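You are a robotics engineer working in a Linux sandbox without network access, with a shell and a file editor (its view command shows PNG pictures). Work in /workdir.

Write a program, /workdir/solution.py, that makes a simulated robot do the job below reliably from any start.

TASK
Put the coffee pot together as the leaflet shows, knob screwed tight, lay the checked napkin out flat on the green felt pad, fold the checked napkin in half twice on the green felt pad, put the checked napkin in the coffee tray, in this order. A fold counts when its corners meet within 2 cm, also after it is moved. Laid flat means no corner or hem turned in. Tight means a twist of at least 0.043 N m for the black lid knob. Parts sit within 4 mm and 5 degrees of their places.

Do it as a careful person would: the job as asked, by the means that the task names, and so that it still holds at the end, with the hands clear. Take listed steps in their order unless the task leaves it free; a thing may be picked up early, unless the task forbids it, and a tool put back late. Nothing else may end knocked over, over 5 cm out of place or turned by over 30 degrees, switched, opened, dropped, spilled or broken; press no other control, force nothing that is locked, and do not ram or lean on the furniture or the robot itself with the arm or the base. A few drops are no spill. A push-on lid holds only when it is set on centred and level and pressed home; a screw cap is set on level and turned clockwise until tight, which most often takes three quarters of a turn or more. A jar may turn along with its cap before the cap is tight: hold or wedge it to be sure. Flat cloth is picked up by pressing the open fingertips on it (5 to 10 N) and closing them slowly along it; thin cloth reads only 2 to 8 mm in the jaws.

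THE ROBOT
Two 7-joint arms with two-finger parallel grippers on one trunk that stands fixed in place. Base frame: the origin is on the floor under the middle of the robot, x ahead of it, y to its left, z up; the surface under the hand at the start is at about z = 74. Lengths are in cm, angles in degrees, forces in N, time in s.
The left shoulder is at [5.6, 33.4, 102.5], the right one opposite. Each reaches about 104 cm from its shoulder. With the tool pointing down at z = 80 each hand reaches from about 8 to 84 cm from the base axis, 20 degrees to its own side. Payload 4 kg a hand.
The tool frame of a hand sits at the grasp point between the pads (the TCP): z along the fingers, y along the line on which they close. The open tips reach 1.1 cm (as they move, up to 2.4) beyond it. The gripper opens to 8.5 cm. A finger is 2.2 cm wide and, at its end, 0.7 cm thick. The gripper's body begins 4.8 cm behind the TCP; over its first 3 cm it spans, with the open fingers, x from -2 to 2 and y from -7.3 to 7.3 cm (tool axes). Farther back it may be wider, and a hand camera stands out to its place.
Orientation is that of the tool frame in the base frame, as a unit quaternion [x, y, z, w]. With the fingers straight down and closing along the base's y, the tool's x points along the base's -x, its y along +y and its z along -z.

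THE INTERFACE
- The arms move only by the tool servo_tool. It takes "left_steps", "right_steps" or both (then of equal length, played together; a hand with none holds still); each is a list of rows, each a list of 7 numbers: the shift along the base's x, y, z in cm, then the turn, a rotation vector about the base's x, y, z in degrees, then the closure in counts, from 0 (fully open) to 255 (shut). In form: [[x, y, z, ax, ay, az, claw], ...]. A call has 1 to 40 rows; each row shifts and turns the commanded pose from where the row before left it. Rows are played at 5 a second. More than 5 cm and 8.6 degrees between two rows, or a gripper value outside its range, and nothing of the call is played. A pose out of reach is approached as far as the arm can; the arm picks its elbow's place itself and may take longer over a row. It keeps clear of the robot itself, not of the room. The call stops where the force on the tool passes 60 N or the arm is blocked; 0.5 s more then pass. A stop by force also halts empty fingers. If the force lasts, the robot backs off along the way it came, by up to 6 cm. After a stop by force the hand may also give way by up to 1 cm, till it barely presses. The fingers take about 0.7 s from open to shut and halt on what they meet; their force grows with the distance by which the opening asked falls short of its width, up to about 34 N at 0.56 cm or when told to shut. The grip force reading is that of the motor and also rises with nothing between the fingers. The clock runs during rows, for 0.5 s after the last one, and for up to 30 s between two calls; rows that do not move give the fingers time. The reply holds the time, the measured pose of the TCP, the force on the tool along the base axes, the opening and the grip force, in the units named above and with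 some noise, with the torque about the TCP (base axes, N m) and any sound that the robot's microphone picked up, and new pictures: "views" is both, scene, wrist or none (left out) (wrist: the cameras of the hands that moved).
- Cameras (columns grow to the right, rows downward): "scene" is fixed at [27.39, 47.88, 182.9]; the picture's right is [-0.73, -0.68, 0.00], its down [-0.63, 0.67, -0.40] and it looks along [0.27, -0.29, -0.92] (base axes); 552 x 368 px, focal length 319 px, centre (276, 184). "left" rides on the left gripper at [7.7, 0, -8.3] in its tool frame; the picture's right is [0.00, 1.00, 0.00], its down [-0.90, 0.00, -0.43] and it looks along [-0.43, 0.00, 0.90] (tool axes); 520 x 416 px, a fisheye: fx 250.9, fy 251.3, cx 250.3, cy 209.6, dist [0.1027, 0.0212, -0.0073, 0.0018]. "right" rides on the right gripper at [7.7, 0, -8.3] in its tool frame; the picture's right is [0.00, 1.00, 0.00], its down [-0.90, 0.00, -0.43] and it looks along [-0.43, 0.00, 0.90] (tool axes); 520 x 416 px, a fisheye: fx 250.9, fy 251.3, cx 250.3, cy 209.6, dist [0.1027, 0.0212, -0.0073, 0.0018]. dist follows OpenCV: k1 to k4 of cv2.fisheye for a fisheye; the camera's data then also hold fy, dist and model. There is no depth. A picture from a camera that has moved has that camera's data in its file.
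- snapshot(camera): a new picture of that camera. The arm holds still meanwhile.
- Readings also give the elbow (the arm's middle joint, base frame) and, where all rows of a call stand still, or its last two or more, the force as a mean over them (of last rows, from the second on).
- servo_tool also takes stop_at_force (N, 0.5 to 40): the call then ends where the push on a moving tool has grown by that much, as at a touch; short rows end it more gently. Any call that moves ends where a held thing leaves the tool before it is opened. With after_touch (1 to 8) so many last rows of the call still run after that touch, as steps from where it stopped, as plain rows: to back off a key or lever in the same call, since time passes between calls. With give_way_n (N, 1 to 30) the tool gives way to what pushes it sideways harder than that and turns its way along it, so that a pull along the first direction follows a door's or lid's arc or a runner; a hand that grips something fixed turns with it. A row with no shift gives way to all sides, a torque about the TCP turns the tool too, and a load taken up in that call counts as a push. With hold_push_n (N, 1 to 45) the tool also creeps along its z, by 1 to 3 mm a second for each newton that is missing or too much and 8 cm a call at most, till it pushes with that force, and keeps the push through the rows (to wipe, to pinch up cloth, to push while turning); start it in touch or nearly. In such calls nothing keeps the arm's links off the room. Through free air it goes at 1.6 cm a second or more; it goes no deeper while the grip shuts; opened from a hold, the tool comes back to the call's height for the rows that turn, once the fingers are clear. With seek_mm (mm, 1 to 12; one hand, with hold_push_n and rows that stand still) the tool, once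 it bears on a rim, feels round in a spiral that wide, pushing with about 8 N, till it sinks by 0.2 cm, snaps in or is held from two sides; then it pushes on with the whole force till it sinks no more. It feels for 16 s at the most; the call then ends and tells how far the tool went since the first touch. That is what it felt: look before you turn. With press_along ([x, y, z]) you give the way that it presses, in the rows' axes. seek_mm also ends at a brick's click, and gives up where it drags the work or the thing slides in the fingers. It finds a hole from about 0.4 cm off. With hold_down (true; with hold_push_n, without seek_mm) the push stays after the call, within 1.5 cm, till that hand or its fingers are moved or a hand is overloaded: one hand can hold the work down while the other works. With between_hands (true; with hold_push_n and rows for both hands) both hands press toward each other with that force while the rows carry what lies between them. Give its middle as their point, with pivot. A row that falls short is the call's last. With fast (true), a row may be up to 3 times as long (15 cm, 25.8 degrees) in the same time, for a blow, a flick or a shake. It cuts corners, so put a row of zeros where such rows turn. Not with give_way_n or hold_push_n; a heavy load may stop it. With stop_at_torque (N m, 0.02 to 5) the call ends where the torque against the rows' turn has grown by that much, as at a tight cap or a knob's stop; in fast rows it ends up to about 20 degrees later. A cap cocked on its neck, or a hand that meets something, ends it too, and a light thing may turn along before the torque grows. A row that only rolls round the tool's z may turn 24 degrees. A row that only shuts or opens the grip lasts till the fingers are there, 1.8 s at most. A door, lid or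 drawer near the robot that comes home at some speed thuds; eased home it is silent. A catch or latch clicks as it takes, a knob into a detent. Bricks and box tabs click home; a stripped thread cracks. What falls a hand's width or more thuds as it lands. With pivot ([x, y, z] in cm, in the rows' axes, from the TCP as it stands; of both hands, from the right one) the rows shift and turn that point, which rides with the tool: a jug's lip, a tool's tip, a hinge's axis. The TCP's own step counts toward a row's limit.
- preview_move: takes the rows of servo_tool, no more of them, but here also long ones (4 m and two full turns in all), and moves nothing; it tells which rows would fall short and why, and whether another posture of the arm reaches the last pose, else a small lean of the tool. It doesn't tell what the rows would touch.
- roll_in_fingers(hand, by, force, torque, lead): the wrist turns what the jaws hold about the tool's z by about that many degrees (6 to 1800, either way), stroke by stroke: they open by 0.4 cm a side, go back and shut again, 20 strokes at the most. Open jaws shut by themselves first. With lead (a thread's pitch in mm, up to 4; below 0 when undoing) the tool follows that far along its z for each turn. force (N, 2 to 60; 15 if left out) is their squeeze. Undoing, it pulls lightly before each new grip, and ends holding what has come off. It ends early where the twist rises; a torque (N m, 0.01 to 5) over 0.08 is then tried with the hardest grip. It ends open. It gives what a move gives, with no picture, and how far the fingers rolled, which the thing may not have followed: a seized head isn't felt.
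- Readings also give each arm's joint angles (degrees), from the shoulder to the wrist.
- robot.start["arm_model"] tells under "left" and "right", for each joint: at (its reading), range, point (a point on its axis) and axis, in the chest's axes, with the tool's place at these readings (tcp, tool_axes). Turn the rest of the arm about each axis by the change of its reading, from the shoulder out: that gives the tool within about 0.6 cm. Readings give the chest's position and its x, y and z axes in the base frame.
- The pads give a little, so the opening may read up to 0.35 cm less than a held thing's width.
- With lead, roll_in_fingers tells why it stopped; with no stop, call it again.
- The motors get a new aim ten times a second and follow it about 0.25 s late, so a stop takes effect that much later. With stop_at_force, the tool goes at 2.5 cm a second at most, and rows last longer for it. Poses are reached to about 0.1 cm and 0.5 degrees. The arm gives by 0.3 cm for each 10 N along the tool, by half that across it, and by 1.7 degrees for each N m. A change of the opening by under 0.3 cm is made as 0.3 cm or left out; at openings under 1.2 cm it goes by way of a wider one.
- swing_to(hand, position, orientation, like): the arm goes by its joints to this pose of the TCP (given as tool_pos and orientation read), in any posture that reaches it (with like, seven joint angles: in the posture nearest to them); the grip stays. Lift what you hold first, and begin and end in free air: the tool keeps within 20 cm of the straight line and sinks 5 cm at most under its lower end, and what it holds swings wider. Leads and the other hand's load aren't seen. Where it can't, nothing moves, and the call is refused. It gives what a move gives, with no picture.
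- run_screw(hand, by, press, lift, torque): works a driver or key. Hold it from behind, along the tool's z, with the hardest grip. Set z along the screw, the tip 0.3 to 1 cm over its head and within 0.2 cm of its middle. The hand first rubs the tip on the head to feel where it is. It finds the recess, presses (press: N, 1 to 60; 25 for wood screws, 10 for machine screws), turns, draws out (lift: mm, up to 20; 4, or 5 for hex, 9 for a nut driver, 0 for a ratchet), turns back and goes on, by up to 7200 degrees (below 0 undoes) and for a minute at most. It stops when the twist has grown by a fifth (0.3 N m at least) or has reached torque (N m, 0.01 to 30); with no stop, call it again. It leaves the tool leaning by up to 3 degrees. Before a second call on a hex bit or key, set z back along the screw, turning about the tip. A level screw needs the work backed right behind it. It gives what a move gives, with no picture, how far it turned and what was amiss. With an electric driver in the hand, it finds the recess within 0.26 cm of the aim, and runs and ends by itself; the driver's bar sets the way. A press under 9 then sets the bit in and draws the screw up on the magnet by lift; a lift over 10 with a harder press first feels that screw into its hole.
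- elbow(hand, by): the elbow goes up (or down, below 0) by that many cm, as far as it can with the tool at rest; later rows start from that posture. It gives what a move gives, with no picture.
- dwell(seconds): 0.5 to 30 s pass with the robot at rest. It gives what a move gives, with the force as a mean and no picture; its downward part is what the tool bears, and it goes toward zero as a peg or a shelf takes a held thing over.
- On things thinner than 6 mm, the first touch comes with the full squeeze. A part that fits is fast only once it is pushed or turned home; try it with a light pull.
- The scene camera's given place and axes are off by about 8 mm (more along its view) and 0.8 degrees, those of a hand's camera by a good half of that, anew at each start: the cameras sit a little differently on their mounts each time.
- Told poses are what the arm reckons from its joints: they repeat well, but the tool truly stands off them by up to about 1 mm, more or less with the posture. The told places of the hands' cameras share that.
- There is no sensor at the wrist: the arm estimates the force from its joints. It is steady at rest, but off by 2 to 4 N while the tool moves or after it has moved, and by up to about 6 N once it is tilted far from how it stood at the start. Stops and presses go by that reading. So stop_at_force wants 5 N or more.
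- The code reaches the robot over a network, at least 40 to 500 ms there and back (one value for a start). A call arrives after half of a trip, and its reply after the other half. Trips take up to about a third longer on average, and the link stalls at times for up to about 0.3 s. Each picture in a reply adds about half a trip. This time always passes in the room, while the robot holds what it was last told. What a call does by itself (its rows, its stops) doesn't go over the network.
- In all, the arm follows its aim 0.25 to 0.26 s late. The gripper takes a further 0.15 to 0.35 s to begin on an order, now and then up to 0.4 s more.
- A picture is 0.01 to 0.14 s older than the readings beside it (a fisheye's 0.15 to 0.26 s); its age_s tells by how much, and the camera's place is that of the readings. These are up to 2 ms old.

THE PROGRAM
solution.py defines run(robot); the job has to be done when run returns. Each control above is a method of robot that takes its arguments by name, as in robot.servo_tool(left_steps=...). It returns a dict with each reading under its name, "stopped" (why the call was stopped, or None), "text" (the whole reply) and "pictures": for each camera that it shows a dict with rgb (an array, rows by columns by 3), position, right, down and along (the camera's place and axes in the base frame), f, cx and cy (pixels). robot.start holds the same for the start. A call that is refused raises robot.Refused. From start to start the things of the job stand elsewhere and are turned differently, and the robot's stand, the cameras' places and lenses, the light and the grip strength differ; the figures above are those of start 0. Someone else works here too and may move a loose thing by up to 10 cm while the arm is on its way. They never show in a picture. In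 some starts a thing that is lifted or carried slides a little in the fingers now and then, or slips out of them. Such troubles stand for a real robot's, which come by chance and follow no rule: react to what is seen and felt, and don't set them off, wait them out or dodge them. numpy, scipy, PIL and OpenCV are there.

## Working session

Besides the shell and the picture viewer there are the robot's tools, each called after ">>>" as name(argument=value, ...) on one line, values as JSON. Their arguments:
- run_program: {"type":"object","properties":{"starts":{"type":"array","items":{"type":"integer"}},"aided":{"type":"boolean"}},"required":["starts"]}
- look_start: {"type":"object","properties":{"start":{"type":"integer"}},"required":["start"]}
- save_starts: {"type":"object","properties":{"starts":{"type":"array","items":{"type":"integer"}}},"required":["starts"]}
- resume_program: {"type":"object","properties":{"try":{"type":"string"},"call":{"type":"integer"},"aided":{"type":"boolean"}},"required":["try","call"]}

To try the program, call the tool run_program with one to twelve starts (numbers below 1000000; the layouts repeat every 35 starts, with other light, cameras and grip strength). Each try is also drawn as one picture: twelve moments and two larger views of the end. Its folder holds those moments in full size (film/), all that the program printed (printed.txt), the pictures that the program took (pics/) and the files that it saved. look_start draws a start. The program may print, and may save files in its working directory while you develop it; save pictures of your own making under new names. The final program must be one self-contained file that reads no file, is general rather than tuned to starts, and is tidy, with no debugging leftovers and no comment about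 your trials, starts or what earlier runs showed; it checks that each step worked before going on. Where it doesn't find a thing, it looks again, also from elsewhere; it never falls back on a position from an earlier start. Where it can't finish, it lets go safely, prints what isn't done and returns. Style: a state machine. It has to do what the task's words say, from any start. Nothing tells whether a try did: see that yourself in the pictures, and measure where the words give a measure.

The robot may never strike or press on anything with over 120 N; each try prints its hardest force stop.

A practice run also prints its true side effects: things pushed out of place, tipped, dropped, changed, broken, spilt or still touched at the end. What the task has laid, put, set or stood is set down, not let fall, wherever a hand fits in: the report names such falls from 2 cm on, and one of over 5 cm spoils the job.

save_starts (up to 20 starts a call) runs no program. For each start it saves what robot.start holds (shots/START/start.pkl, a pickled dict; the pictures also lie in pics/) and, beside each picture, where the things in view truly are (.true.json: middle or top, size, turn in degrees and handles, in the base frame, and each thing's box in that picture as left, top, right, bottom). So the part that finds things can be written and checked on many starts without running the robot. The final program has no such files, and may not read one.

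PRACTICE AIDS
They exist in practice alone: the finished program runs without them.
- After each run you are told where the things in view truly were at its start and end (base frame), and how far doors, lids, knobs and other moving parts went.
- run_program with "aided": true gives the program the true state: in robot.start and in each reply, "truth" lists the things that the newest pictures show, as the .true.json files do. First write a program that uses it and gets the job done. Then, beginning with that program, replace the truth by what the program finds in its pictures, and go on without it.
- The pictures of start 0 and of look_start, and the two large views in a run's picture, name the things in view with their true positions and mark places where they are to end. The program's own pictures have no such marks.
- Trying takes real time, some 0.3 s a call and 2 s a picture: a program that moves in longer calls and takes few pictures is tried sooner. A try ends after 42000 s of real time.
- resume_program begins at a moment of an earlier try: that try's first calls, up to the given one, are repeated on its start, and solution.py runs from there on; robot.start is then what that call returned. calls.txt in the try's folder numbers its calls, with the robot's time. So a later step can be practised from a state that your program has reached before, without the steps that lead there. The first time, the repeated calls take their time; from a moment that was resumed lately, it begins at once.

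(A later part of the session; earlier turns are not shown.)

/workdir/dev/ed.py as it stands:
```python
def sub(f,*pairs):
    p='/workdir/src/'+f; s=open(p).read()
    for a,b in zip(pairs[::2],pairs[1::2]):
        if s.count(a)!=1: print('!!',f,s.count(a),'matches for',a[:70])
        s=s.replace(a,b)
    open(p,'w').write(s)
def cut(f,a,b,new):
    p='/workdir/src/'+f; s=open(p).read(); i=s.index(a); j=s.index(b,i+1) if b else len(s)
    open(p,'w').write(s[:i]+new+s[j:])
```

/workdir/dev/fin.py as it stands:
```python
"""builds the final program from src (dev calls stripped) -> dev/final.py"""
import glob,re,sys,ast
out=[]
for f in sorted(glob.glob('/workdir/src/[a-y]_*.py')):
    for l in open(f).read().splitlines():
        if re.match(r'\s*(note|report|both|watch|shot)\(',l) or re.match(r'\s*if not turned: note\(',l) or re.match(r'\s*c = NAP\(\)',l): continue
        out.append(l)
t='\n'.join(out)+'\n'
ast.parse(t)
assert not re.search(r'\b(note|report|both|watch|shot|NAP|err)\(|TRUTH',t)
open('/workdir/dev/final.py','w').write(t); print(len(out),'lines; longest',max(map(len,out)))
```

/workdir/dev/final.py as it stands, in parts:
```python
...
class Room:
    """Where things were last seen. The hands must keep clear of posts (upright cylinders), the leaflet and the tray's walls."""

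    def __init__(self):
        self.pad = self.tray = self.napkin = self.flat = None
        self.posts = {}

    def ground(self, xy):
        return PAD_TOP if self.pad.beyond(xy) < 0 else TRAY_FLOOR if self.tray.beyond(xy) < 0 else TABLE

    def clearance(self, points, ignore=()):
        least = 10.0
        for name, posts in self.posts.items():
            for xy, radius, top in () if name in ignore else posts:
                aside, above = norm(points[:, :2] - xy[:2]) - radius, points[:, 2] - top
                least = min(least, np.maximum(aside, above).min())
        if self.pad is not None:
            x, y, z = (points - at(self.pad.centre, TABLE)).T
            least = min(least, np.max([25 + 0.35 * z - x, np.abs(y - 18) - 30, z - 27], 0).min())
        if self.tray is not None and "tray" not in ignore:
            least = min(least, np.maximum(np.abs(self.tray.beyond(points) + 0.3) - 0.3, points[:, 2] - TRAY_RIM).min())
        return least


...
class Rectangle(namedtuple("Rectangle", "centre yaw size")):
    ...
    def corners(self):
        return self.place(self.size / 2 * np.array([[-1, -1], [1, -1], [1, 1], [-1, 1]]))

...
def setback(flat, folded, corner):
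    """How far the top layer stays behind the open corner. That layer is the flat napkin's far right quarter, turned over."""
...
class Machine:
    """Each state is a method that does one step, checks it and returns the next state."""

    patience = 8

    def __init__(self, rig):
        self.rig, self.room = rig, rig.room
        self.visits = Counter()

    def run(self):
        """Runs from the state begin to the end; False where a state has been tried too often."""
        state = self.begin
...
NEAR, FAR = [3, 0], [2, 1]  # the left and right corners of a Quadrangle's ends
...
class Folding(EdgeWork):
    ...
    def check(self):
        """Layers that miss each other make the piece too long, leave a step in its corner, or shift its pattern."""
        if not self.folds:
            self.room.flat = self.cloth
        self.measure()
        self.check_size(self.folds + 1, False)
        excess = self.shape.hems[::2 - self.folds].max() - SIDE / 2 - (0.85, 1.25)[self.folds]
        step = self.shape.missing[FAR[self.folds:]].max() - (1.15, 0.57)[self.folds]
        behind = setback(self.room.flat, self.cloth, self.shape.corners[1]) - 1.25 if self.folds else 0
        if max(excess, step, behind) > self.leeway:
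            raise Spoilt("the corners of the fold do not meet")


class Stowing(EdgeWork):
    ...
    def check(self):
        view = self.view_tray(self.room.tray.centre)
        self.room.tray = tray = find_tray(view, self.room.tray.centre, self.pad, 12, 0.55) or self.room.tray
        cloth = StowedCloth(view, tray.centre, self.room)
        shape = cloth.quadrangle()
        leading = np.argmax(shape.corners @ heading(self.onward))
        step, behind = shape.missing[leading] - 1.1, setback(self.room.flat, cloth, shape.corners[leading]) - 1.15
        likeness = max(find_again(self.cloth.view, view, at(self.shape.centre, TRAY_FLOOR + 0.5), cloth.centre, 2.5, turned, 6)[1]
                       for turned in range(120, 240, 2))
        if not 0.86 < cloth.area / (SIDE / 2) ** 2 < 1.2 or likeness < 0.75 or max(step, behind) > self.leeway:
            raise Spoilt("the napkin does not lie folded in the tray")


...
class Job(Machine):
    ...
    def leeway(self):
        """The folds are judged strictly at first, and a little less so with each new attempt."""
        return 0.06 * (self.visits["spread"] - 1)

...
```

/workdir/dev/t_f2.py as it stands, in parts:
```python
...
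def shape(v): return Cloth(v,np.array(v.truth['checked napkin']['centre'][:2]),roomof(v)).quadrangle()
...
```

```bash
cd /workdir && cp -r src dev/src_bak11 && python3 - <<'EOF'
import sys
sys.path.insert(0,'/workdir/dev')
from ed import *
sub('o_fold.py','''        step = self.shape.missing[FAR[self.folds:]].max() - (1.15, 0.57)[self.folds]
        behind = setback(self.room.flat, self.cloth, self.shape.corners[1]) - 1.25 if self.folds else 0
        if max(excess, step, behind) > self.leeway:
''','''        step = self.shape.missing[FAR[self.folds:]].max()
        behind = setback(self.room.flat, self.cloth, self.shape.corners[1]) if self.folds else 0
        if max(excess, step - (1.15, 0.8)[self.folds], step + behind - 1.3) > self.leeway:
''','setback(self.room.flat, cloth, shape.corners[leading]) - 1.15','setback(self.room.flat, cloth, shape.corners[leading]) - 0.9')
sub('y_run.py','patience = 8','patience = 10','0.06 * (self.visits','0.035 * (self.visits')
sub('c_arm.py','''    """Where things were last seen. The hands must keep clear of posts (upright cylinders), the leaflet and the tray's walls."""
''','''    """Where things were last seen, and how the napkin looked when it lay flat.

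    The hands must keep clear of posts (upright cylinders), the leaflet and the tray's walls.
    """
''')
EOF
python3 dev/fin.py && cp dev/final.py solution.py && sed -n 1000,1480p dev/final.py
```

```text
2122 lines; longest 143
        beside = 0.0 if self.room.pad is None else self.room.pad.centre[1]
        return Goal(np.array([48.0, beside + 36 * arm.side, TABLE + 34]), attitude(0, (14, 0)), OPEN)

    def park(self, arm):
        if abs(arm.axes[1, 2]) > 0.5:
            self.raise_hand(arm, max(TABLE + 26 - arm.pos[2], 0))
            self.rig.swing(arm, self.rest_goal(arm))
        if norm(arm.pos - self.rest_goal(arm).pos) > 2:
            self.rig.travel(arm, self.rest_goal(arm))
        if abs(arm.joints[2]) > 25:
            self.rig.swing(arm, self.rest_goal(arm))


class Bearings(Machine):
    """Finds the pad and calibrates both hand cameras on it."""

    def begin(self):
        for arm in self.rig.arms:
            self.rig.swing(arm, self.rest_goal(arm))
        return self.seek_pad

    def recover(self):
        return self.begin

    def seek_pad(self):
        ahead = np.array([58.0, (0, 15, -15)[(self.visits["seek_pad"] - 1) % 3], TABLE])
        self.room.pad = find_pad(self.rig.look(self.rig.right, viewpoint(ahead, 44)))
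        return self.seek_pad if self.room.pad is None else self.calibrate_camera

    def calibrate_camera(self):
        """Looks from far and from near, which tells a shift of the camera from a tilt."""
        arm = self.rig.left if self.rig.right.mount.any() else self.rig.right
        middle = at(self.room.pad.centre, PAD_TOP)
        looks = (0, 10, 36, 80, 8), (-16, 0, 17, 80, 0), (-16, 0, 17, -90, 0), (0, -10, 36, -70, 8), (0, 0, 42, 0, 14)
        views = [self.rig.look(arm, viewpoint(middle + [ahead, aside * arm.side, 0], distance, yaw * arm.side, (lean, 0)))
                 for ahead, aside, distance, yaw, lean in looks]
        mount, pad, misfit = calibrate(views, find_pad(views[-1]) or self.room.pad)
        if misfit > 0.1 or np.abs(mount).max() > 3:
            raise Trouble("the pad's edges do not fit")
        arm.mount, self.room.pad, self.room.napkin = mount, pad, pad.place([-5, -28])
        return self.seek_tray if arm is self.rig.right else None

    def seek_tray(self):
        if not self.sight_tray(self.room.pad.centre + [22, -32] + self.search_shift("seek_tray")):
            return self.seek_tray
        self.park(self.rig.right)
        return self.calibrate_camera


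class Assembly(Machine):
    """Stacks the parts on the pot in the leaflet's order with the left hand, and screws the knob tight."""

    def __init__(self, rig):
        super().__init__(rig)
        self.arm = rig.left
        self.stack = [POT]
        self.feet = {}
        self.spout = heading(0)
        self.held = self.stance = None
        self.sag = 0.0
        self.set_in = self.threaded = False

    @property
    def part(self):
        return LEAFLET[len(self.stack) - 1]

    @property
    def stack_top(self):
        return TABLE + max(part.seat + part.height for part in self.stack)

    def record(self, part, foot):
        self.feet[part] = foot
        self.room.posts[part.name] = [(foot, part.radius, foot[2] + part.height)]
        if part is POT:
            self.room.posts[part.name] += [(foot[:2] + out * self.spout, 1.5, foot[2] + part.height)
                                           for out in (-8.7, -6.5, 6.5, 8.7)]

    def holding(self, part):
        return self.arm.asked_gap == SHUT and -0.3 < self.arm.gap - part.grasp.width < 0.5

    def held_pose(self):
        """The held part's foot and axis in the base frame."""
        foot, axis = self.held
        return self.arm.pos + self.arm.axes @ foot, self.arm.axes @ axis

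    def note_held(self, foot, axis):
        self.held = (foot - self.arm.pos) @ self.arm.axes, axis @ self.arm.axes

    def carrying_goal(self, foot, yaw):
        """The goal that holds the part upright with its foot there."""
        axes = attitude(yaw)
        axis = axes @ self.held[1]
        axes = turn(unit(np.cross(axis, UP)) * np.degrees(np.arccos(np.clip(axis[2], -1, 1)))) @ axes
        return Goal(foot - axes @ self.held[0], axes, SHUT)

    def carry(self, part, foot, yaw):
        rim = self.held[0] + part.radius * unit(np.cross(at(heading(np.arange(0, 360, 30)), 0), self.held[1]))
        self.rig.travel(self.arm, self.carrying_goal(foot, yaw), rim, (part.name,), step=3)

    def grasp_goal(self, part):
        """The most upright grasp of the part that the arm reaches with room around the hand."""
        foot, grasp, arm = self.feet[part], part.grasp, self.arm
        options = []
        for swing, side, tilt in itertools.product(range(-140, 141, 20), (1, -1), (0, 8, 16, 24)):
            yaw = bearing(arm.outward(foot)) + swing
            axes = attitude(yaw, tilt * heading(yaw))
            tips = foot + at(side * grasp.radius * heading(yaw + 90), part.height - grasp.depth + tilt / 90)
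            goal = Goal(tips - tip_length(grasp.width) * axes[:, 2], axes, grasp.gap)
            room = self.room.clearance(arm.outline(goal), self.beneath(part))
            slack = arm.slack(goal._replace(pos=goal.pos + 4 * UP))
            options.append((min(room, 3) + 5 * min(slack, 0.3) - tilt / 16 - abs(swing) / 200, goal))
        return max(options, key=lambda option: option[0])[1]

    def slanting_approach(self, part):
        """Goals that lead the fingers from aside to the upper end of a part that has fallen over or is hemmed in.

        The hand leans as little as the room allows, both now and when it sets the part down upright.
        """
        (foot, axis, _), grasp, arm = self.stance, part.grasp, self.arm
        tilt = round(np.degrees(np.arccos(axis[2])))
        below = 0 if grasp.radius else grasp.depth / 2
        ways = [bearing(axis)] if tilt else range(0, 360, 20)
        options = []
        for way, swing, side, lean in itertools.product(ways, (0, 180), (1, -1), range(max(tilt - 65, 0), 66, 5)):
            axes = attitude(way + swing, -lean * heading(way))
            touch = foot + (part.height - below) * axis + at(side * grasp.radius * heading(way + 90), 0.25)
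            goals = [Goal(touch + (beyond - tip_length(grasp.width)) * axes[:, 2], axes, grasp.gap)
                     for beyond in (-3.8, grasp.depth - below)]
            room = sum(min(self.room.clearance(arm.outline(goal), [part.name]), 2) for goal in goals)
            goals.insert(0, arm.within_reach(goals[0]._replace(pos=goals[0].pos + part.height * UP)))
            slack = min(map(arm.slack, goals + [arm.within_reach(Goal(touch, attitude(way + swing)))]))
            if (tilt - lean if swing else lean) <= CAMERA_LEAN:
                options.append((room + 5 * min(slack, 0.3) - abs(lean - tilt / 2) / 40 - swing / 500, goals))
        return max(options, key=lambda option: option[0])[1]

    def beneath(self, part):
        """The names of the part and of those that it stands on."""
        return [other.name for other, foot in self.feet.items() if norm((foot - self.feet[part])[:2]) < 3]

    def sight(self, view, part, blur=0.0):
        """Follows the part if it has moved by more than the view's blur; how far, or None if it is not there."""
        foot = self.feet[part]
        sighting = find_part([view], part, foot, 3, foot[2])
        if sighting.quality < part.ring.least:
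            return None
        if norm(sighting.foot - foot) > blur:
            self.record(part, sighting.foot)
        return norm(sighting.foot - foot)

    def seize(self, part, approach):
        self.rig.go({self.arm: approach}, stop_at_force=10)
        self.rig.grip(self.arm, SHUT)
        if not self.holding(part):
            raise Trouble("the jaws read %.1f cm on the %s" % (self.arm.gap, part.name))

    def take(self, part):
        """Grips the part, unless a look on the way shows that it stands elsewhere."""
        rig, arm = self.rig, self.arm
        goal = self.grasp_goal(part)
        grip = goal.pos - self.feet[part]
        on_table = self.feet[part][2] < TABLE + 1
        hovers = [Goal(part.height * UP - goal.axes @ [CAMERA_AT[0], 0, 4.5], goal.axes, OPEN),
                  goal._replace(pos=grip + (part.grasp.depth + 0.8) * UP)]
        for hover in hovers:
            hover = arm.within_reach(hover._replace(pos=self.feet[part] + hover.pos))
            if hover.gap == OPEN and (not on_table or self.room.clearance(arm.outline(hover), [part.name]) < 1.5):
                continue
            rig.travel(arm, hover if on_table else hover._replace(pos=hover.pos + 2.5 * UP))
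            moved = self.sight(rig.picture(arm), part, 0.45 * (part is KNOB and hover.gap < OPEN)) if on_table else 0
            if moved is None or moved > 0.7:
                raise Trouble("the %s is not where it was" % part.name)
        goal = goal._replace(pos=self.feet[part] + grip)
        self.seize(part, [goal._replace(pos=at(goal.pos, arm.pos[2] - 0.4)), goal])
        across = (self.feet[part] - arm.pos) @ arm.axes[:, 1]
        self.note_held(self.feet[part] + arm.axes[:, 1] * (np.sign(across) * part.grasp.radius - across), UP)
        self.sag = sag_of(rig.picture(arm), part, self.held_pose()[0])

    def lower(self, *feet):
        """Lowers the held part's foot through these places till it is borne; how far short it stopped."""
        arm = self.arm
        grip = arm.pos - self.held_pose()[0]
        for _ in range(2):
            ahead = [foot for foot in feet[:-1] if foot[2] < self.held_pose()[0][2]] + [feet[-1]]
            self.rig.move({arm: [Goal(foot + grip) for foot in ahead]}, step=0.3, stop_at_force=7)
            if self.held_pose()[0][2] - feet[-1][2] < 0.15:
                break
        return self.held_pose()[0][2] - feet[-1][2]

    def wiggle(self, foot):
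        """Lets the held part down from this place of its foot in small circles, wider at each try, in which it finds a narrow fit."""
        start, radius = foot + self.arm.pos - self.held_pose()[0], np.interp(self.visits["seat"], [1, 4], [0.25, 0.55])
        circles = [Goal(start + at(radius * heading(45 * k), -k / 48)) for k in range(38)]
        self.rig.move({self.arm: circles}, step=0.4, stop_at_force=12)

    def let_go(self, part):
        foot = self.held_pose()[0]
        self.rig.grip(self.arm, part.grasp.width + 1.4)
        self.held = None
        self.record(part, foot)
        rise = part.grasp.depth + (3.5 if part is TAMPER else 1.5)
        self.raise_hand(self.arm, rise + 0.5)

    def look_down_on(self, target, closely=False):
        """A look with the fingers higher than all that may stand around, or a closer one where there is room."""
        near, far = (viewpoint(target, distance, bearing(self.arm.outward(target)))
                     for distance in (19, max(23, self.stack_top + 15 - target[2])))
        return self.rig.look(self.arm, near if closely and self.room.clearance(self.arm.outline(near)) > 2 else far)

    # The states.

    def begin(self):
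        return self.survey

    def recover(self):
        if self.held is not None and self.holding(self.part):
            return self.set_aside
        self.held = None
        self.free_hand(self.arm)
        if self.threaded:
            return self.screw
        near_stack = POT in self.feet and norm((self.arm.pos - self.feet[POT])[:2]) < 10
        return self.inspect if near_stack else self.survey

    def abandon(self):
        if self.held is not None and self.holding(self.part):
            self.set_aside()
        super().abandon()

    def survey(self):
        """Finds the pot and the loose parts; where one is missing, it looks again, and over the pad as well."""
        again = self.visits["survey"] > 1
        lookouts = [((-8, 36), (14, 0)), ((10, 38), (25, 0)), ((0, 52), (14, 10))] + [((-4, 8), (14, 0))] * again
        centre = self.room.pad.centre + 4 * again * heading(130 * self.visits["survey"])
        views = [self.rig.look(self.arm, viewpoint(at(centre + offset, TABLE), 40, 0, lean)) for offset, lean in lookouts]
        middle, half = self.room.pad.centre + [1, 38 - 12 * again], (23, 28 + 12 * again)
        found = []
        for part in (POT, LID, CHAMBER, SIEVE, TAMPER, KNOB):
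            if part in self.stack[1:]:
                continue
            shown = self.topmost if part is POT else part
            sighting = find_part(views, shown, middle, half, TABLE + shown.seat * (part is POT), found)
            if sighting.quality < 1.5 * shown.ring.least:
                view = self.look_down_on(sighting.foot + shown.height * UP)
                sighting = find_part([view], shown, sighting.foot, 4, sighting.foot[2])
            if sighting.quality < shown.ring.least and part is CHAMBER:
                sighting = sighting._replace(foot=find_blue_body(views, middle, half, found))
            if sighting.quality < shown.ring.least and part not in FIGURES:
                if part in (POT, self.part):
                    return self.survey
                continue
            found.append((part, at(sighting.foot, TABLE if part is POT else self.room.ground(sighting.foot))))
            if part is POT:
                self.spout = spout_line(views, found[0][1])
                self.shift_stack(shown, sighting.foot)
            else:
                self.record(*found[-1])
        return self.measure_pot if len(self.stack) == 1 else self.appraise

    @property
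    def topmost(self):
        return max(self.stack, key=lambda part: part.seat + part.height)

    def shift_stack(self, part, foot):
        """Follows the whole stack if one of its parts shows that it has been moved."""
        if POT not in self.feet:
            self.record(POT, foot)
        shift = at(foot - self.feet[part], 0)
        if norm(shift) > 0.6:
            for member in self.stack:
                self.record(member, self.feet[member] + shift)
        return norm(shift) > 0.6

    def measure_pot(self):
        moved = self.sight(self.look_down_on(at(self.feet[POT], self.stack_top)), POT)
        if moved is None:
            return self.survey
        return self.draw_pot if norm(self.overreach()) > 0.6 else self.appraise

    def overreach(self):
        """The shift of the pot that lets an upright hand work on top of the stack."""
        top = Goal(at(self.feet[POT], TABLE + 26), attitude(0))
        return self.arm.within_reach(top).pos - top.pos

    def draw_pot(self):
        shift = self.overreach()
        self.take(POT)
        start = self.arm.pos + 0.6 * UP
        self.rig.move({self.arm: [Goal(start), Goal(start + shift + 0.5 * unit(shift))]}, step=0.5)
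        self.lower(at(self.held_pose()[0], TABLE))
        self.let_go(POT)
        self.record(POT, at(self.feet[POT], TABLE))
        return self.measure_pot

    def appraise(self):
        """Looks whether the next part has fallen over. An upturned knob takes two quarter turns, the first in any direction."""
        part = self.part
        if part not in FIGURES:
            return self.pick if part in self.feet else self.survey
        view = self.look_down_on(self.feet[part] + part.height * UP, part is KNOB)
        foot, axis, quality = self.stance = find_stance(view, part, self.feet[part])
        if axis[2] == 1 and find_part([view], KNOB_HOLE, foot, 0.2, foot[2]).quality > KNOB_HOLE.ring.least:
            axis = at(unit((foot - self.feet[POT])[:2]), 0)
            self.stance = Sighting(foot + part.height / 2 * (UP - axis), axis, quality)
        if axis[2] < 1 and quality > FIGURES[part].least:
            return self.fetch_out
        return self.survey if self.sight(view, part) is None else self.pick

    def fetch_out(self):
        part, arm = self.part, self.arm
        above, ready, goal = self.slanting_approach(part)
        self.rig.travel(arm, above)
        self.seize(part, [ready, goal])
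        self.note_held(*self.stance[:2])
        self.rig.go({arm: [Goal(ready.pos), Goal(above.pos)]}, step=1)
        return self.set_aside

    def pick(self):
        part, arm, foot = self.part, self.arm, self.feet[self.part]
        on_stack = foot[2] > TABLE + 1
        if not on_stack and self.room.clearance(arm.outline(self.grasp_goal(part)), [part.name]) < 0.5:
            self.stance = Sighting(foot, UP, 1.0)
            return self.fetch_out
        self.take(part)
        self.rig.go({arm: [Goal(arm.pos + (max(self.stack_top - foot[2], 0) * on_stack + 2.5) * UP)]}, step=1)
        return self.set_aside if on_stack or (part is KNOB and self.held[1][2] > -0.998) else self.offer

    def set_aside(self):
        """Stands the part where there is most room for it and for the hand, to take it afresh."""
        def merit(spot, yaw):
            goal = self.carrying_goal(spot, yaw)
            room, hand_room = (self.room.clearance(points, [self.part.name]) for points in (spot[None], self.arm.outline(goal)))
            return min(room, 3 * hand_room, 3 * self.arm.slack(goal)) - norm(spot) / 20 - abs(yaw) / 100

        spots = at(self.room.pad.centre + list(itertools.product(range(-14, 7, 4), range(26, 51, 4))), TABLE)
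        spot, yaw = max(itertools.product(spots, (0, 90, -90)), key=lambda option: merit(*option))
        self.carry(self.part, spot + 2 * UP, yaw)
        self.lower(spot)
        self.let_go(self.part)
        self.record(self.part, spot)
        return self.survey

    def offer(self):
        """Holds the part just short of the stack, where one picture shows both."""
        part, outward = self.part, self.arm.outward(self.feet[POT])
        self.carry(part, at(self.feet[POT][:2] - 8.5 * outward, self.stack_top + 2.5), bearing(outward))
        if not self.holding(part):
            raise Trouble("the %s has slipped out" % part.name)
        view = self.rig.picture(self.arm)
        below = find_part([view], self.topmost, self.feet[self.topmost], 11, self.feet[self.topmost][2])
        if below.quality < self.topmost.ring.least:
            raise Trouble("the pot is not where it was")
        if self.shift_stack(self.topmost, below.foot):
            return self.set_aside if part is CHAMBER and norm(self.overreach()) > 0.6 else self.offer
        slid = sag_of(view, part, self.held_pose()[0]) - self.sag
        if slid > 0.3 and part in (CHAMBER, SIEVE):
            self.note_held(self.held_pose()[0] - slid * UP, UP)
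        self.record(self.topmost, below.foot if self.topmost is not POT else (below.foot + self.feet[POT]) / 2)
        return self.start_thread if part is KNOB else self.seat

    def seat(self):
        """Enters the mouth below at its middle, and comes to rest on the pot's axis."""
        part, arm = self.part, self.arm
        mouth = at(self.feet[self.topmost], self.stack_top)
        over = self.carrying_goal(mouth + 2 * UP, bearing(arm.outward(mouth)))
        self.rig.go({arm: [over]}, step=2, rest=1)
        self.lower(mouth + 0.7 * UP, at(mouth, TABLE + part.seat + 1.45))
        if part in (TAMPER, SIEVE) or self.visits["seat"] > 1:
            self.wiggle(at(mouth, self.held_pose()[0][2]))
        short = self.lower(at(mouth, TABLE + part.seat + 0.5), at(self.feet[POT], TABLE + part.seat))
        if short > (2.0 if part is TAMPER else 0.45):
            self.rig.move({arm: [over]}, step=1)
            return self.offer if self.visits["seat"] % 2 else self.set_aside
        self.let_go(part)
        self.set_in = True
        return self.inspect

    def inspect(self):
        """Looks whether the part sits in its place, or lies on top of the stack."""
        part = self.part
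        view = self.look_down_on(at(self.feet[POT], max(self.stack_top, TABLE + part.seat + part.height)))
        shown = TAMPER_HEAD if part is TAMPER else part
        seated = find_part([view], shown, self.feet[POT], 2, TABLE + part.seat)
        play = 0.65 if part in (LID, KNOB) else 0.45
        sits = self.set_in and seated.quality > shown.ring.least and norm((seated.foot - self.feet[POT])[:2]) < play
        if sits and part is TAMPER:
            disc = find_part([view], TAMPER_DISC, seated.foot, 1.5, seated.foot[2])
            sits = disc.quality < TAMPER_DISC.ring.least or norm(disc.foot - seated.foot) < 0.4
        if sits:
            self.record(part, seated.foot)
            self.stack.append(part)
            self.visits.clear()
            self.set_in = False
            return None if part is KNOB else self.appraise
        self.set_in = False
        if self.threaded:
            return self.screw
        atop = find_part([view], part, self.feet[POT], 5, self.stack_top)
        best = max(seated, atop, key=lambda sighting: sighting.quality)
        if best.quality < part.ring.least:
            return self.survey
        self.record(part, best.foot)
        return self.pick

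    def twist(self, angle, push):
        """Turns the knob clockwise while pressing, so that friction holds the lid."""
        count = int(angle / 12) + 1
        row = [0.0, 0.0, 0.0, *map(float, self.arm.axes[:, 2] * angle / count), counts(SHUT)]
        stopped = self.rig.play({self.arm: [[0.0] * 6 + [counts(SHUT)]] * 3 + [row] * count}, hold_push_n=push)
        if stopped:
            raise Trouble(stopped)

    def start_thread(self):
        """Sets the knob on the stud and gives it a first turn; it has caught if the lid then rises with it."""
        rig, arm, lid = self.rig, self.arm, self.feet[LID]
        over = self.carrying_goal(at(lid, self.stack_top + 1.5), bearing(arm.outward(lid)) + STROKE / 2)
        rig.go({arm: [over._replace(pos=at(arm.pos, over.pos[2])), over]}, step=2)
        rig.settle(arm, over)
        short = self.lower(at(lid, TABLE + KNOB.seat + THREAD))
        if short > 0.2 or self.visits["start_thread"] > 1:
            rig.play({arm: [[0.0] * 6 + [counts(SHUT)]] * 3}, hold_push_n=6, seek_mm=3)
        self.twist(STROKE, 5)
        low = arm.pos
        rig.settle(arm, Goal(low + 1.7 * UP), step=0.5)
        view = rig.picture(arm)
        stayed, risen = (find_part([view], LID, lid, 0.5, lid[2] + rise).quality for rise in (0, 1.7))
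        if risen < stayed:
            return self.offer
        rig.move({arm: [Goal(low + 0.1 * UP)]}, step=0.3, stop_at_force=10)
        self.held, self.threaded = None, True
        return self.screw

    def screw(self):
        """Runs the knob down with a turn to spare, then presses harder: the lid slips only above the wanted twist."""
        rig, arm = self.rig, self.arm
        grip = at(self.feet[POT], TABLE + KNOB.seat + KNOB.height - 1.2 + tip_length(KNOB.grasp.width))
        middle, loose = bearing(arm.outward(grip)), KNOB.grasp.width + 1.7
        if norm(arm.pos - grip) > 2:
            rig.travel(arm, Goal(grip + 2.5 * UP, attitude(middle), loose))
        for angle, push in [(STROKE, 5)] * 6 + [(45, 12)] * 2:
            rig.grip(arm, loose)
            rig.move({arm: [Goal(grip + push / 15 * UP, attitude(middle + angle / 2))]})
            rig.settle(arm, Goal(grip))
            rig.grip(arm, SHUT)
            if not self.holding(KNOB):
                self.threaded = False
                raise Trouble("the knob is not on the lid")
            self.twist(angle, push)
        rig.settle(arm, Goal(grip + 0.1 * UP), step=0.3)
        self.note_held(at(grip, TABLE + KNOB.seat), UP)
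        self.let_go(KNOB)
        self.set_in = True
        return self.inspect


# ---------------------------------------------------------------- handling the napkin

# A pinch of cloth: the middle between the fingertips, the bearing along which they close, their opening, the roll
# that sets the finger behind that bearing a little lower, and how far the wrist is to turn afterward.
Nip = namedtuple("Nip", "place across gap roll rotation", defaults=(0.0, 0.0))


def fingertips_at(point, axes, gap):
    """The goal that has the middle between the fingertips over the point, and their edges at its height."""
    return Goal(point - tip_length(gap) * axes[:, 2] + np.abs(axes[2, :2]) @ [1.1, 0.5] * UP, axes, gap)


def holds_cloth(arm):
    return arm.asked_gap == SHUT and 0.05 < arm.gap < 1.5


class ClothWork(Machine):
    """The moves that the machines which handle the napkin share."""

    def __init__(self, rig):
        super().__init__(rig)
        self.pad = rig.room.pad
        self.lookouts = itertools.cycle([self.pad.centre, self.room.tray.centre, *self.pad.place([(-5, -32), (-8, 20)])])

    def ease(self, arm, goal):
        """How well a goal suits the arm; below zero it is out of reach or too near something."""
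        camera = (goal.pos + WRIST_AND_CAMERA @ goal.axes.T)[:, 2].min() - PAD_TOP
```

>>> run_program(starts=[292,293,294,295,296,297,298,299,315,317,319,326])

```text
start 292: the program ran to its end; ended at 948 s after 356 calls; force stops 0; side effects: none; picture: runs/109_start292/film.png
truly, at the start (base frame, cm): blue enamel pot middle [67.4, 30.2, 80.0], turned 17.0 degrees; filter chamber middle [75.6, 51.2, 78.0], turned -141.0 degrees; coffee tamper middle [59.3, 46.1, 76.7], turned -99.0 degrees; water sieve middle [44.9, 54.4, 74.9], turned 83.0 degrees; enamel lid middle [42.7, 31.5, 75.5], turned -109.0 degrees; black lid knob middle [63.1, 57.4, 75.1], turned 155.0 degrees; checked napkin middle [49.5, -29.6, 75.7], its own corners [[39.5, -21.4, 74.1], [39.2, -28.6, 74.8], [57.7, -30.1, 74.1], [49.8, -23.4, 74.6]], 23% lying open; green felt pad top [58.0, 5.3, 74.4], turned -90.0 degrees; coffee tray top [85.5, -26.0, 74.5], turned -93.0 degrees
truly, at the end (base frame, cm): blue enamel pot middle [67.4, 30.1, 80.0], turned 17.0 degrees; filter chamber middle [67.7, 30.2, 88.6], turned 177.0 degrees; water sieve middle [67.7, 30.3, 91.9], turned -45.0 degrees; enamel lid middle [67.7, 30.2, 93.5], turned 65.0 degrees; black lid knob middle [67.7, 30.2, 95.7], turned 51.0 degrees; checked napkin middle [86.8, -26.6, 74.8], its own corners [[94.1, -19.4, 75.6], [93.6, -19.2, 75.1], [93.4, -19.4, 75.2], [94.3, -19.5, 75.6]], 27% lying open; green felt pad top [58.0, 5.3, 74.4], turned -90.0 degrees; coffee tray top [85.5, -26.0, 74.5], turned -93.0 degrees
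offer: stopped in row 5 (left hand): the held thing left the tool; the commanded pose is now the measured one

start 293: the program ran to its end; ended at 959 s after 379 calls; force stops 0; side effects: none; picture: runs/109_start293/film.png
truly, at the start (base frame, cm): blue enamel pot middle [63.7, 44.4, 80.0], turned -17.0 degrees; filter chamber middle [73.7, 63.9, 78.0], turned 22.0 degrees; coffee tamper middle [54.6, 68.2, 76.7], turned -154.0 degrees; water sieve middle [44.7, 54.9, 74.9], turned -95.0 degrees; enamel lid middle [43.6, 42.0, 75.5], turned 95.0 degrees; black lid knob middle [55.3, 58.0, 75.1], turned 154.0 degrees; checked napkin middle [51.6, -18.9, 75.7], its own corners [[46.5, -10.7, 74.1], [41.6, -17.0, 75.5], [56.3, -21.3, 74.1], [54.8, -14.6, 74.1]], 24% lying open; green felt pad top [58.0, 15.3, 74.4], turned -90.0 degrees; coffee tray top [74.3, -21.2, 74.5], turned -93.0 degrees
truly, at the end (base frame, cm): blue enamel pot middle [63.7, 44.4, 80.0], turned -17.0 degrees; filter chamber middle [64.0, 44.5, 88.6], turned 69.0 degrees; enamel lid middle [64.2, 44.4, 93.5], turned -53.0 degrees; black lid knob middle [64.2, 44.4, 95.7], turned 37.0 degrees; checked napkin middle [74.0, -20.6, 74.7], its own corners [[81.8, -14.3, 75.5], [81.8, -13.9, 74.9], [81.8, -13.9, 75.0], [81.7, -13.7, 75.1]], 26% lying open; green felt pad top [58.0, 15.3, 74.4], turned -90.0 degrees; coffee tray top [74.3, -21.2, 74.5], turned -93.0 degrees; coffee tray middle [74.3, -21.2, 75.5], turned -93.0 degrees
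lay_by_two: the fingers do not hold the cloth

start 294: the program ran to its end; ended at 1955 s after 657 calls; force stops 0; side effects: none; picture: runs/109_start294/film.png
truly, at the start (base frame, cm): blue enamel pot middle [65.1, 20.4, 80.0], turned 8.0 degrees; filter chamber middle [66.8, 35.6, 78.0], turned -86.0 degrees; coffee tamper middle [63.9, 48.9, 76.7], turned -88.0 degrees; water sieve middle [51.6, 49.4, 74.9], turned 11.0 degrees; enamel lid middle [44.1, 27.0, 75.5], turned 164.0 degrees; black lid knob middle [53.7, 31.8, 75.1], turned -87.0 degrees; checked napkin middle [47.7, -38.5, 76.0], its own corners [[40.4, -29.7, 74.1], [37.3, -39.1, 74.7], [58.4, -42.7, 74.1], [52.2, -31.3, 75.6]], 28% lying open; green felt pad top [58.0, -4.7, 74.4], turned -90.0 degrees; coffee tray top [78.9, -39.7, 74.5], turned -99.0 degrees
truly, at the end (base frame, cm): blue enamel pot middle [65.1, 20.4, 80.0], turned 8.0 degrees; filter chamber middle [65.5, 20.4, 88.6], turned -105.0 degrees; water sieve middle [65.6, 20.3, 91.9], turned -20.0 degrees; enamel lid middle [65.7, 20.3, 93.5], turned -28.0 degrees; black lid knob middle [65.7, 20.3, 95.7], turned -176.0 degrees; checked napkin middle [79.1, -39.6, 74.9], its own corners [[88.0, -34.4, 74.9], [87.9, -33.8, 75.0], [87.2, -33.5, 74.6], [86.6, -33.4, 74.6]], 26% lying open; green felt pad top [58.0, -4.7, 74.4], turned -90.0 degrees; coffee tray top [78.9, -39.7, 74.5], turned -99.0 degrees
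the corners of the fold do not meet
the corners of the fold do not meet

start 295: the program ran to its end; ended at 1177 s after 454 calls; force stops 0; side effects: none; picture: runs/109_start295/film.png
truly, at the start (base frame, cm): blue enamel pot middle [66.5, 32.0, 80.0], turned 174.0 degrees; filter chamber middle [69.5, 45.6, 78.0], turned -89.0 degrees; coffee tamper middle [42.1, 45.3, 76.7], turned -6.0 degrees; water sieve middle [56.1, 52.1, 74.9], turned 142.0 degrees; enamel lid middle [44.5, 28.3, 75.5], turned -124.0 degrees; black lid knob middle [74.5, 57.0, 75.1], turned -22.0 degrees; checked napkin middle [48.4, -28.6, 75.8], its own corners [[40.6, -19.2, 74.1], [37.6, -28.3, 74.1], [56.3, -29.8, 74.1], [48.0, -24.2, 75.7]], 26% lying open; green felt pad top [58.0, 5.3, 74.4], turned -90.0 degrees; coffee tray top [89.0, -19.6, 74.5], turned -99.0 degrees
truly, at the end (base frame, cm): blue enamel pot middle [66.5, 32.0, 80.0], turned 174.0 degrees; filter chamber middle [66.3, 32.0, 88.6], turned -102.0 degrees; water sieve middle [66.4, 31.9, 91.9], turned 80.0 degrees; enamel lid middle [66.5, 31.9, 93.5], turned 76.0 degrees; black lid knob middle [66.5, 31.9, 95.7], turned -129.0 degrees; checked napkin middle [89.5, -20.0, 74.8], its own corners [[97.5, -14.0, 74.6], [98.3, -14.3, 74.7], [98.1, -14.1, 74.8], [97.5, -14.5, 75.6]], 26% lying open; green felt pad top [58.0, 5.3, 74.4], turned -90.0 degrees; coffee tray top [89.0, -19.6, 74.5], turned -99.0 degrees
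lay_by_two: the fingers do not hold the cloth
lay_by_two: the fingers do not hold the cloth
lay_by_two: the fingers do not hold the cloth

start 296: the program ran to its end; ended at 3410 s after 1246 calls; force stops 0; side effects: none; picture: runs/109_start296/film.png
truly, at the start (base frame, cm): blue enamel pot middle [60.8, 32.5, 80.0], turned 100.0 degrees; filter chamber middle [67.7, 55.5, 78.0], turned -172.0 degrees; coffee tamper middle [54.2, 58.2, 76.7], turned 33.0 degrees; water sieve middle [46.1, 42.8, 74.9], turned -103.0 degrees; enamel lid middle [42.9, 29.1, 75.5], turned 75.0 degrees; black lid knob middle [40.4, 58.2, 75.1], turned 112.0 degrees; checked napkin middle [51.0, -24.2, 75.6], its own corners [[43.1, -16.3, 74.1], [40.8, -23.6, 75.4], [60.7, -28.3, 74.1], [53.3, -19.2, 75.9]], 26% lying open; green felt pad top [58.0, 5.3, 74.4], turned -90.0 degrees; coffee tray top [84.9, -28.4, 74.5], turned -95.0 degrees
truly, at the end (base frame, cm): blue enamel pot middle [60.8, 32.5, 80.0], turned 100.0 degrees; filter chamber middle [60.7, 32.9, 88.6], turned 162.0 degrees; water sieve middle [60.8, 32.8, 91.9], turned -119.0 degrees; enamel lid middle [60.6, 32.8, 93.5], turned -87.0 degrees; black lid knob middle [60.6, 32.8, 95.7], turned -4.0 degrees; checked napkin middle [85.1, -29.0, 74.8], its own corners [[93.4, -22.8, 74.8], [93.6, -23.3, 74.8], [93.0, -23.3, 75.1], [92.9, -22.9, 75.1]], 26% lying open; green felt pad top [58.0, 5.3, 74.4], turned -90.0 degrees; coffee tray top [84.9, -28.4, 74.5], turned -95.0 degrees
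lay_by_two: the fingers do not hold the cloth
the napkin does not lie folded in the tray
lay_by_two: the fingers do not hold the cloth
lay_by_two: the fingers do not hold the cloth
lay_by_two: the move fell short
the corners of the fold do not meet
lay_by_two: no clear way for the left hand
the corners of the fold do not meet
lay_by_two: the fingers do not hold the cloth
the corners of the fold do not meet
the corners of the fold do not meet

start 297: the program ran to its end; ended at 904 s after 372 calls; force stops 0; side effects: none; picture: runs/109_start297/film.png
truly, at the start (base frame, cm): blue enamel pot middle [65.5, 29.9, 80.1], turned -178.0 degrees; filter chamber middle [50.5, 47.7, 78.0], turned 176.0 degrees; coffee tamper middle [72.4, 46.0, 76.7], turned -47.0 degrees; water sieve middle [70.3, 60.0, 74.9], turned 90.0 degrees; enamel lid middle [44.5, 30.9, 75.5], turned 14.0 degrees; black lid knob middle [61.5, 39.9, 75.1], turned -170.0 degrees; checked napkin middle [50.1, -22.1, 75.9], its own corners [[45.6, -11.6, 74.5], [42.9, -19.5, 75.1], [47.4, -23.9, 78.1], [55.0, -15.7, 74.1]], 21% lying open; green felt pad top [58.0, 5.3, 74.4], turned -90.0 degrees; coffee tray top [74.8, -31.8, 74.5], turned -84.0 degrees; coffee tray middle [74.8, -31.8, 75.5], turned -84.0 degrees
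truly, at the end (base frame, cm): blue enamel pot middle [65.5, 30.0, 80.0], turned -178.0 degrees; filter chamber middle [65.3, 30.0, 88.6], turned 156.0 degrees; water sieve middle [65.2, 29.9, 91.9], turned 153.0 degrees; enamel lid middle [65.3, 29.9, 93.5], turned -175.0 degrees; black lid knob middle [65.3, 29.9, 95.7], turned 20.0 degrees; checked napkin middle [74.3, -30.8, 74.7], its own corners [[82.1, -23.7, 75.0], [82.0, -24.0, 75.1], [82.0, -24.3, 75.6], [81.8, -24.1, 74.6]], 26% lying open; green felt pad top [58.0, 5.3, 74.4], turned -90.0 degrees; coffee tray top [74.8, -31.8, 74.5], turned -84.0 degrees; coffee tray middle [74.8, -31.8, 75.5], turned -84.0 degrees
pick: the filter chamber is not where it was
lay_by_two: the fingers do not hold the cloth

start 298: the program ran to its end; ended at 1274 s after 473 calls; force stops 0; side effects: none; picture: runs/109_start298/film.png
truly, at the start (base frame, cm): blue enamel pot middle [71.5, 40.7, 80.0], turned 17.0 degrees; filter chamber middle [75.7, 61.2, 78.0], turned -126.0 degrees; coffee tamper middle [38.7, 58.3, 76.7], turned 105.0 degrees; water sieve middle [52.5, 56.2, 74.9], turned -135.0 degrees; enamel lid middle [45.9, 38.2, 75.5], turned -34.0 degrees; black lid knob middle [62.3, 62.1, 75.1], turned -148.0 degrees; checked napkin middle [51.1, -16.0, 75.8], its own corners [[46.0, -4.3, 74.4], [42.3, -10.6, 74.5], [58.5, -19.0, 74.1], [57.2, -12.3, 74.1]], 25% lying open; green felt pad top [58.0, 15.3, 74.4], turned -90.0 degrees; coffee tray top [83.0, -19.7, 74.5], turned -115.0 degrees
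truly, at the end (base frame, cm): blue enamel pot middle [71.5, 40.6, 80.0], turned 16.0 degrees; filter chamber middle [71.7, 40.7, 88.6], turned -64.0 degrees; water sieve middle [71.7, 40.7, 91.9], turned -170.0 degrees; enamel lid middle [71.8, 40.7, 93.5], turned 139.0 degrees; black lid knob middle [71.8, 40.7, 95.7], turned 115.0 degrees; checked napkin middle [82.6, -19.0, 74.8], its own corners [[91.6, -15.1, 75.4], [91.3, -14.2, 74.6], [91.4, -14.7, 74.9], [91.8, -14.9, 74.8]], 26% lying open; green felt pad top [58.0, 15.3, 74.4], turned -90.0 degrees; coffee tray top [83.0, -19.7, 74.5], turned -115.0 degrees
lay_by_two: the fingers do not hold the cloth
lay_by_two: the fingers do not hold the cloth

start 299: the program ran to its end; ended at 838 s after 367 calls; force stops 0; side effects: none; picture: runs/109_start299/film.png
truly, at the start (base frame, cm): blue enamel pot middle [71.3, 37.1, 80.0], turned 5.0 degrees; filter chamber middle [74.3, 50.6, 78.0], turned -101.0 degrees; coffee tamper middle [41.0, 57.2, 76.7], turned 55.0 degrees; water sieve middle [48.2, 42.4, 74.9], turned 158.0 degrees; enamel lid middle [68.7, 66.0, 75.5], turned -87.0 degrees; black lid knob middle [58.2, 49.2, 75.1], turned 119.0 degrees; checked napkin middle [48.9, -19.9, 75.5], its own corners [[40.8, -10.1, 74.1], [38.7, -20.4, 74.3], [56.4, -21.4, 74.1], [49.0, -15.1, 74.4]], 23% lying open; green felt pad top [58.0, 10.3, 74.4], turned -90.0 degrees; coffee tray top [83.3, -21.7, 74.5], turned -62.0 degrees
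truly, at the end (base frame, cm): blue enamel pot middle [71.3, 37.1, 80.0], turned 5.0 degrees; filter chamber middle [71.7, 37.2, 88.6], turned -118.0 degrees; water sieve middle [71.8, 37.2, 91.9], turned -168.0 degrees; enamel lid middle [71.8, 37.2, 93.5], turned 65.0 degrees; black lid knob middle [71.8, 37.2, 95.7], turned 28.0 degrees; checked napkin middle [84.2, -22.0, 74.8], its own corners [[88.5, -12.8, 74.7], [87.7, -12.4, 74.6], [88.2, -12.3, 74.6], [88.7, -13.4, 74.8]], 27% lying open; green felt pad top [58.0, 10.3, 74.4], turned -90.0 degrees; coffee tray top [83.3, -21.7, 74.5], turned -62.0 degrees
offer: stopped in row 1 (left hand): the held thing left the tool; the commanded pose is now the measured one
pick: the water sieve is not where it was

start 315: the program ran to its end; ended at 928 s after 351 calls; force stops 0; side effects: none; picture: runs/109_start315/film.png
truly, at the start (base frame, cm): blue enamel pot middle [68.5, 41.0, 80.0], turned 4.0 degrees; filter chamber middle [67.9, 66.3, 78.0], turned -10.0 degrees; coffee tamper middle [57.4, 54.8, 76.7], turned -101.0 degrees; water sieve middle [46.2, 59.4, 74.9], turned 87.0 degrees; enamel lid middle [40.1, 39.5, 75.5], turned -43.0 degrees; black lid knob middle [46.9, 68.3, 75.1], turned 116.0 degrees; checked napkin middle [49.2, -12.9, 75.8], its own corners [[43.3, -4.1, 74.1], [40.6, -12.7, 74.6], [50.3, -15.0, 79.6], [51.6, -5.1, 74.1]], 20% lying open; green felt pad top [58.0, 15.3, 74.4], turned -90.0 degrees; coffee tray top [84.9, -15.4, 74.5], turned -112.0 degrees
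truly, at the end (base frame, cm): blue enamel pot middle [68.5, 41.0, 80.0], turned 4.0 degrees; filter chamber middle [68.9, 41.0, 88.6], turned -32.0 degrees; water sieve middle [69.0, 40.9, 91.9], turned -170.0 degrees; enamel lid middle [69.1, 40.8, 93.5], turned -178.0 degrees; black lid knob middle [69.1, 40.8, 95.7], turned 60.0 degrees; checked napkin middle [85.6, -15.7, 74.8], its own corners [[94.7, -11.7, 74.8], [94.4, -10.8, 74.8], [94.6, -11.2, 74.7], [94.6, -11.9, 74.9]], 26% lying open; green felt pad top [58.0, 15.3, 74.4], turned -90.0 degrees; coffee tray top [84.9, -15.4, 74.5], turned -112.0 degrees
pick: the filter chamber is not where it was

start 317: the program ran to its end; ended at 7570 s after 2433 calls; force stops 0; side effects: none; picture: runs/109_start317/film.png
truly, at the start (base frame, cm): blue enamel pot middle [73.8, 36.0, 80.0], turned 4.0 degrees; filter chamber middle [73.4, 59.9, 78.0], turned 114.0 degrees; coffee tamper middle [58.1, 40.0, 76.7], turned -81.0 degrees; water sieve middle [55.2, 61.4, 74.9], turned -57.0 degrees; enamel lid middle [46.5, 34.7, 75.5], turned 156.0 degrees; black lid knob middle [70.5, 48.4, 75.1], turned -158.0 degrees; checked napkin middle [56.4, -25.2, 75.9], its own corners [[50.4, -14.8, 74.1], [46.7, -23.6, 74.9], [62.7, -26.1, 75.9], [57.3, -21.1, 74.4]], 20% lying open; green felt pad top [63.0, 10.3, 74.4], turned -90.0 degrees; coffee tray top [82.4, -24.2, 74.5], turned -65.0 degrees
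truly, at the end (base frame, cm): blue enamel pot middle [72.0, 35.4, 80.0], turned 6.0 degrees; filter chamber middle [72.3, 35.4, 88.6], turned 115.0 degrees; enamel lid middle [72.4, 35.3, 93.5], turned -9.0 degrees; black lid knob middle [72.4, 35.3, 95.7], turned 77.0 degrees; checked napkin middle [64.2, 8.5, 74.6], its own corners [[48.0, 23.1, 74.5], [79.0, 23.4, 75.0], [79.8, -4.6, 75.6], [51.2, -6.1, 74.4]], 95% lying open; green felt pad top [63.0, 10.3, 74.4], turned -90.0 degrees; coffee tray top [82.4, -24.2, 74.5], turned -65.0 degrees
draw_pot: the pot is not where it was
lay_by_two: the fingers do not hold the cloth
lay_by_two: the fingers do not hold the cloth
lay_by_two: the fingers do not hold the cloth
lay_by_two: the fingers do not hold the cloth
square_up: no clear way for the left hand
lay_by_two: the fingers do not hold the cloth
the napkin does not lie as it should after 1 folds
square_up: no clear way for the left hand
lay_by_two: the fingers do not hold the cloth
the corners of the fold do not meet
lay_by_two: the fingers do not hold the cloth
the corners of the fold do not meet
lay_by_two: the fingers do not hold the cloth
the corners of the fold do not meet
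lay_by_two: the fingers do not hold the cloth
lay_by_two: the fingers do not hold the cloth
Not done: laying the napkin out flat; folding the napkin twice; putting the napkin in the tray.

start 319: the program ran to its end; ended at 1260 s after 450 calls; force stops 0; side effects: none; picture: runs/109_start319/film.png
truly, at the start (base frame, cm): blue enamel pot middle [62.9, 25.7, 80.0], turned 3.0 degrees; filter chamber middle [74.4, 39.5, 78.0], turned -179.0 degrees; coffee tamper middle [64.3, 53.5, 76.7], turned -34.0 degrees; water sieve middle [44.0, 41.1, 74.9], turned 82.0 degrees; enamel lid middle [44.2, 28.9, 75.5], turned -4.0 degrees; black lid knob middle [60.3, 38.9, 75.1], turned -51.0 degrees; checked napkin middle [48.8, -38.3, 75.7], its own corners [[39.8, -28.1, 77.2], [38.9, -34.6, 75.0], [57.0, -41.7, 74.1], [51.0, -33.8, 74.7]], 25% lying open; green felt pad top [58.0, 0.3, 74.4], turned -90.0 degrees; coffee tray top [80.2, -31.1, 74.5], turned -54.0 degrees
truly, at the end (base frame, cm): blue enamel pot middle [62.9, 25.7, 80.0], turned 3.0 degrees; filter chamber middle [63.2, 25.8, 88.6], turned 164.0 degrees; enamel lid middle [63.2, 25.7, 93.5], turned 125.0 degrees; black lid knob middle [63.2, 25.7, 95.7], turned 157.0 degrees; checked napkin middle [80.3, -31.7, 74.8], its own corners [[90.5, -32.2, 75.5], [90.7, -32.0, 74.6], [90.5, -32.0, 74.7], [90.7, -31.6, 75.2]], 26% lying open; green felt pad top [58.0, 0.3, 74.4], turned -90.0 degrees; coffee tray top [80.2, -31.1, 74.5], turned -54.0 degrees
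the corners of the fold do not meet

start 326: the program ran to its end; ended at 1250 s after 516 calls; force stops 0; side effects: none; picture: runs/109_start326/film.png
truly, at the start (base frame, cm): blue enamel pot middle [71.1, 21.6, 80.0], turned 2.0 degrees; filter chamber middle [74.5, 39.7, 78.0], turned -148.0 degrees; coffee tamper middle [48.2, 49.2, 76.7], turned -108.0 degrees; water sieve middle [48.1, 35.1, 74.9], turned -69.0 degrees; enamel lid middle [42.0, 20.2, 75.5], turned -169.0 degrees; black lid knob middle [58.9, 41.3, 75.1], turned 66.0 degrees; checked napkin middle [49.3, -39.8, 75.9], its own corners [[46.1, -30.7, 74.1], [40.6, -36.5, 74.1], [53.1, -41.2, 78.1], [56.5, -35.7, 74.7]], 20% lying open; green felt pad top [58.0, -4.7, 74.4], turned -90.0 degrees; coffee tray top [88.7, -34.3, 74.5], turned -57.0 degrees
truly, at the end (base frame, cm): blue enamel pot middle [71.1, 21.6, 80.0], turned 2.0 degrees; filter chamber middle [71.5, 21.6, 88.6], turned 160.0 degrees; water sieve middle [71.6, 21.4, 91.9], turned -111.0 degrees; enamel lid middle [71.6, 21.4, 93.5], turned 34.0 degrees; black lid knob middle [71.6, 21.4, 95.7], turned 12.0 degrees; checked napkin middle [89.7, -34.9, 74.8], its own corners [[99.2, -36.5, 75.1], [100.0, -36.0, 74.9], [100.3, -36.1, 75.0], [99.6, -35.9, 75.1]], 27% lying open; green felt pad top [58.0, -4.7, 74.4], turned -90.0 degrees; coffee tray top [88.7, -34.3, 74.5], turned -57.0 degrees
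offer: stopped in row 4 (left hand): the held thing left the tool; the commanded pose is now the measured one
pick: the knob is not where it was
lay_by_two: the fingers do not hold the cloth
lay_by_two: the fingers do not hold the cloth
```

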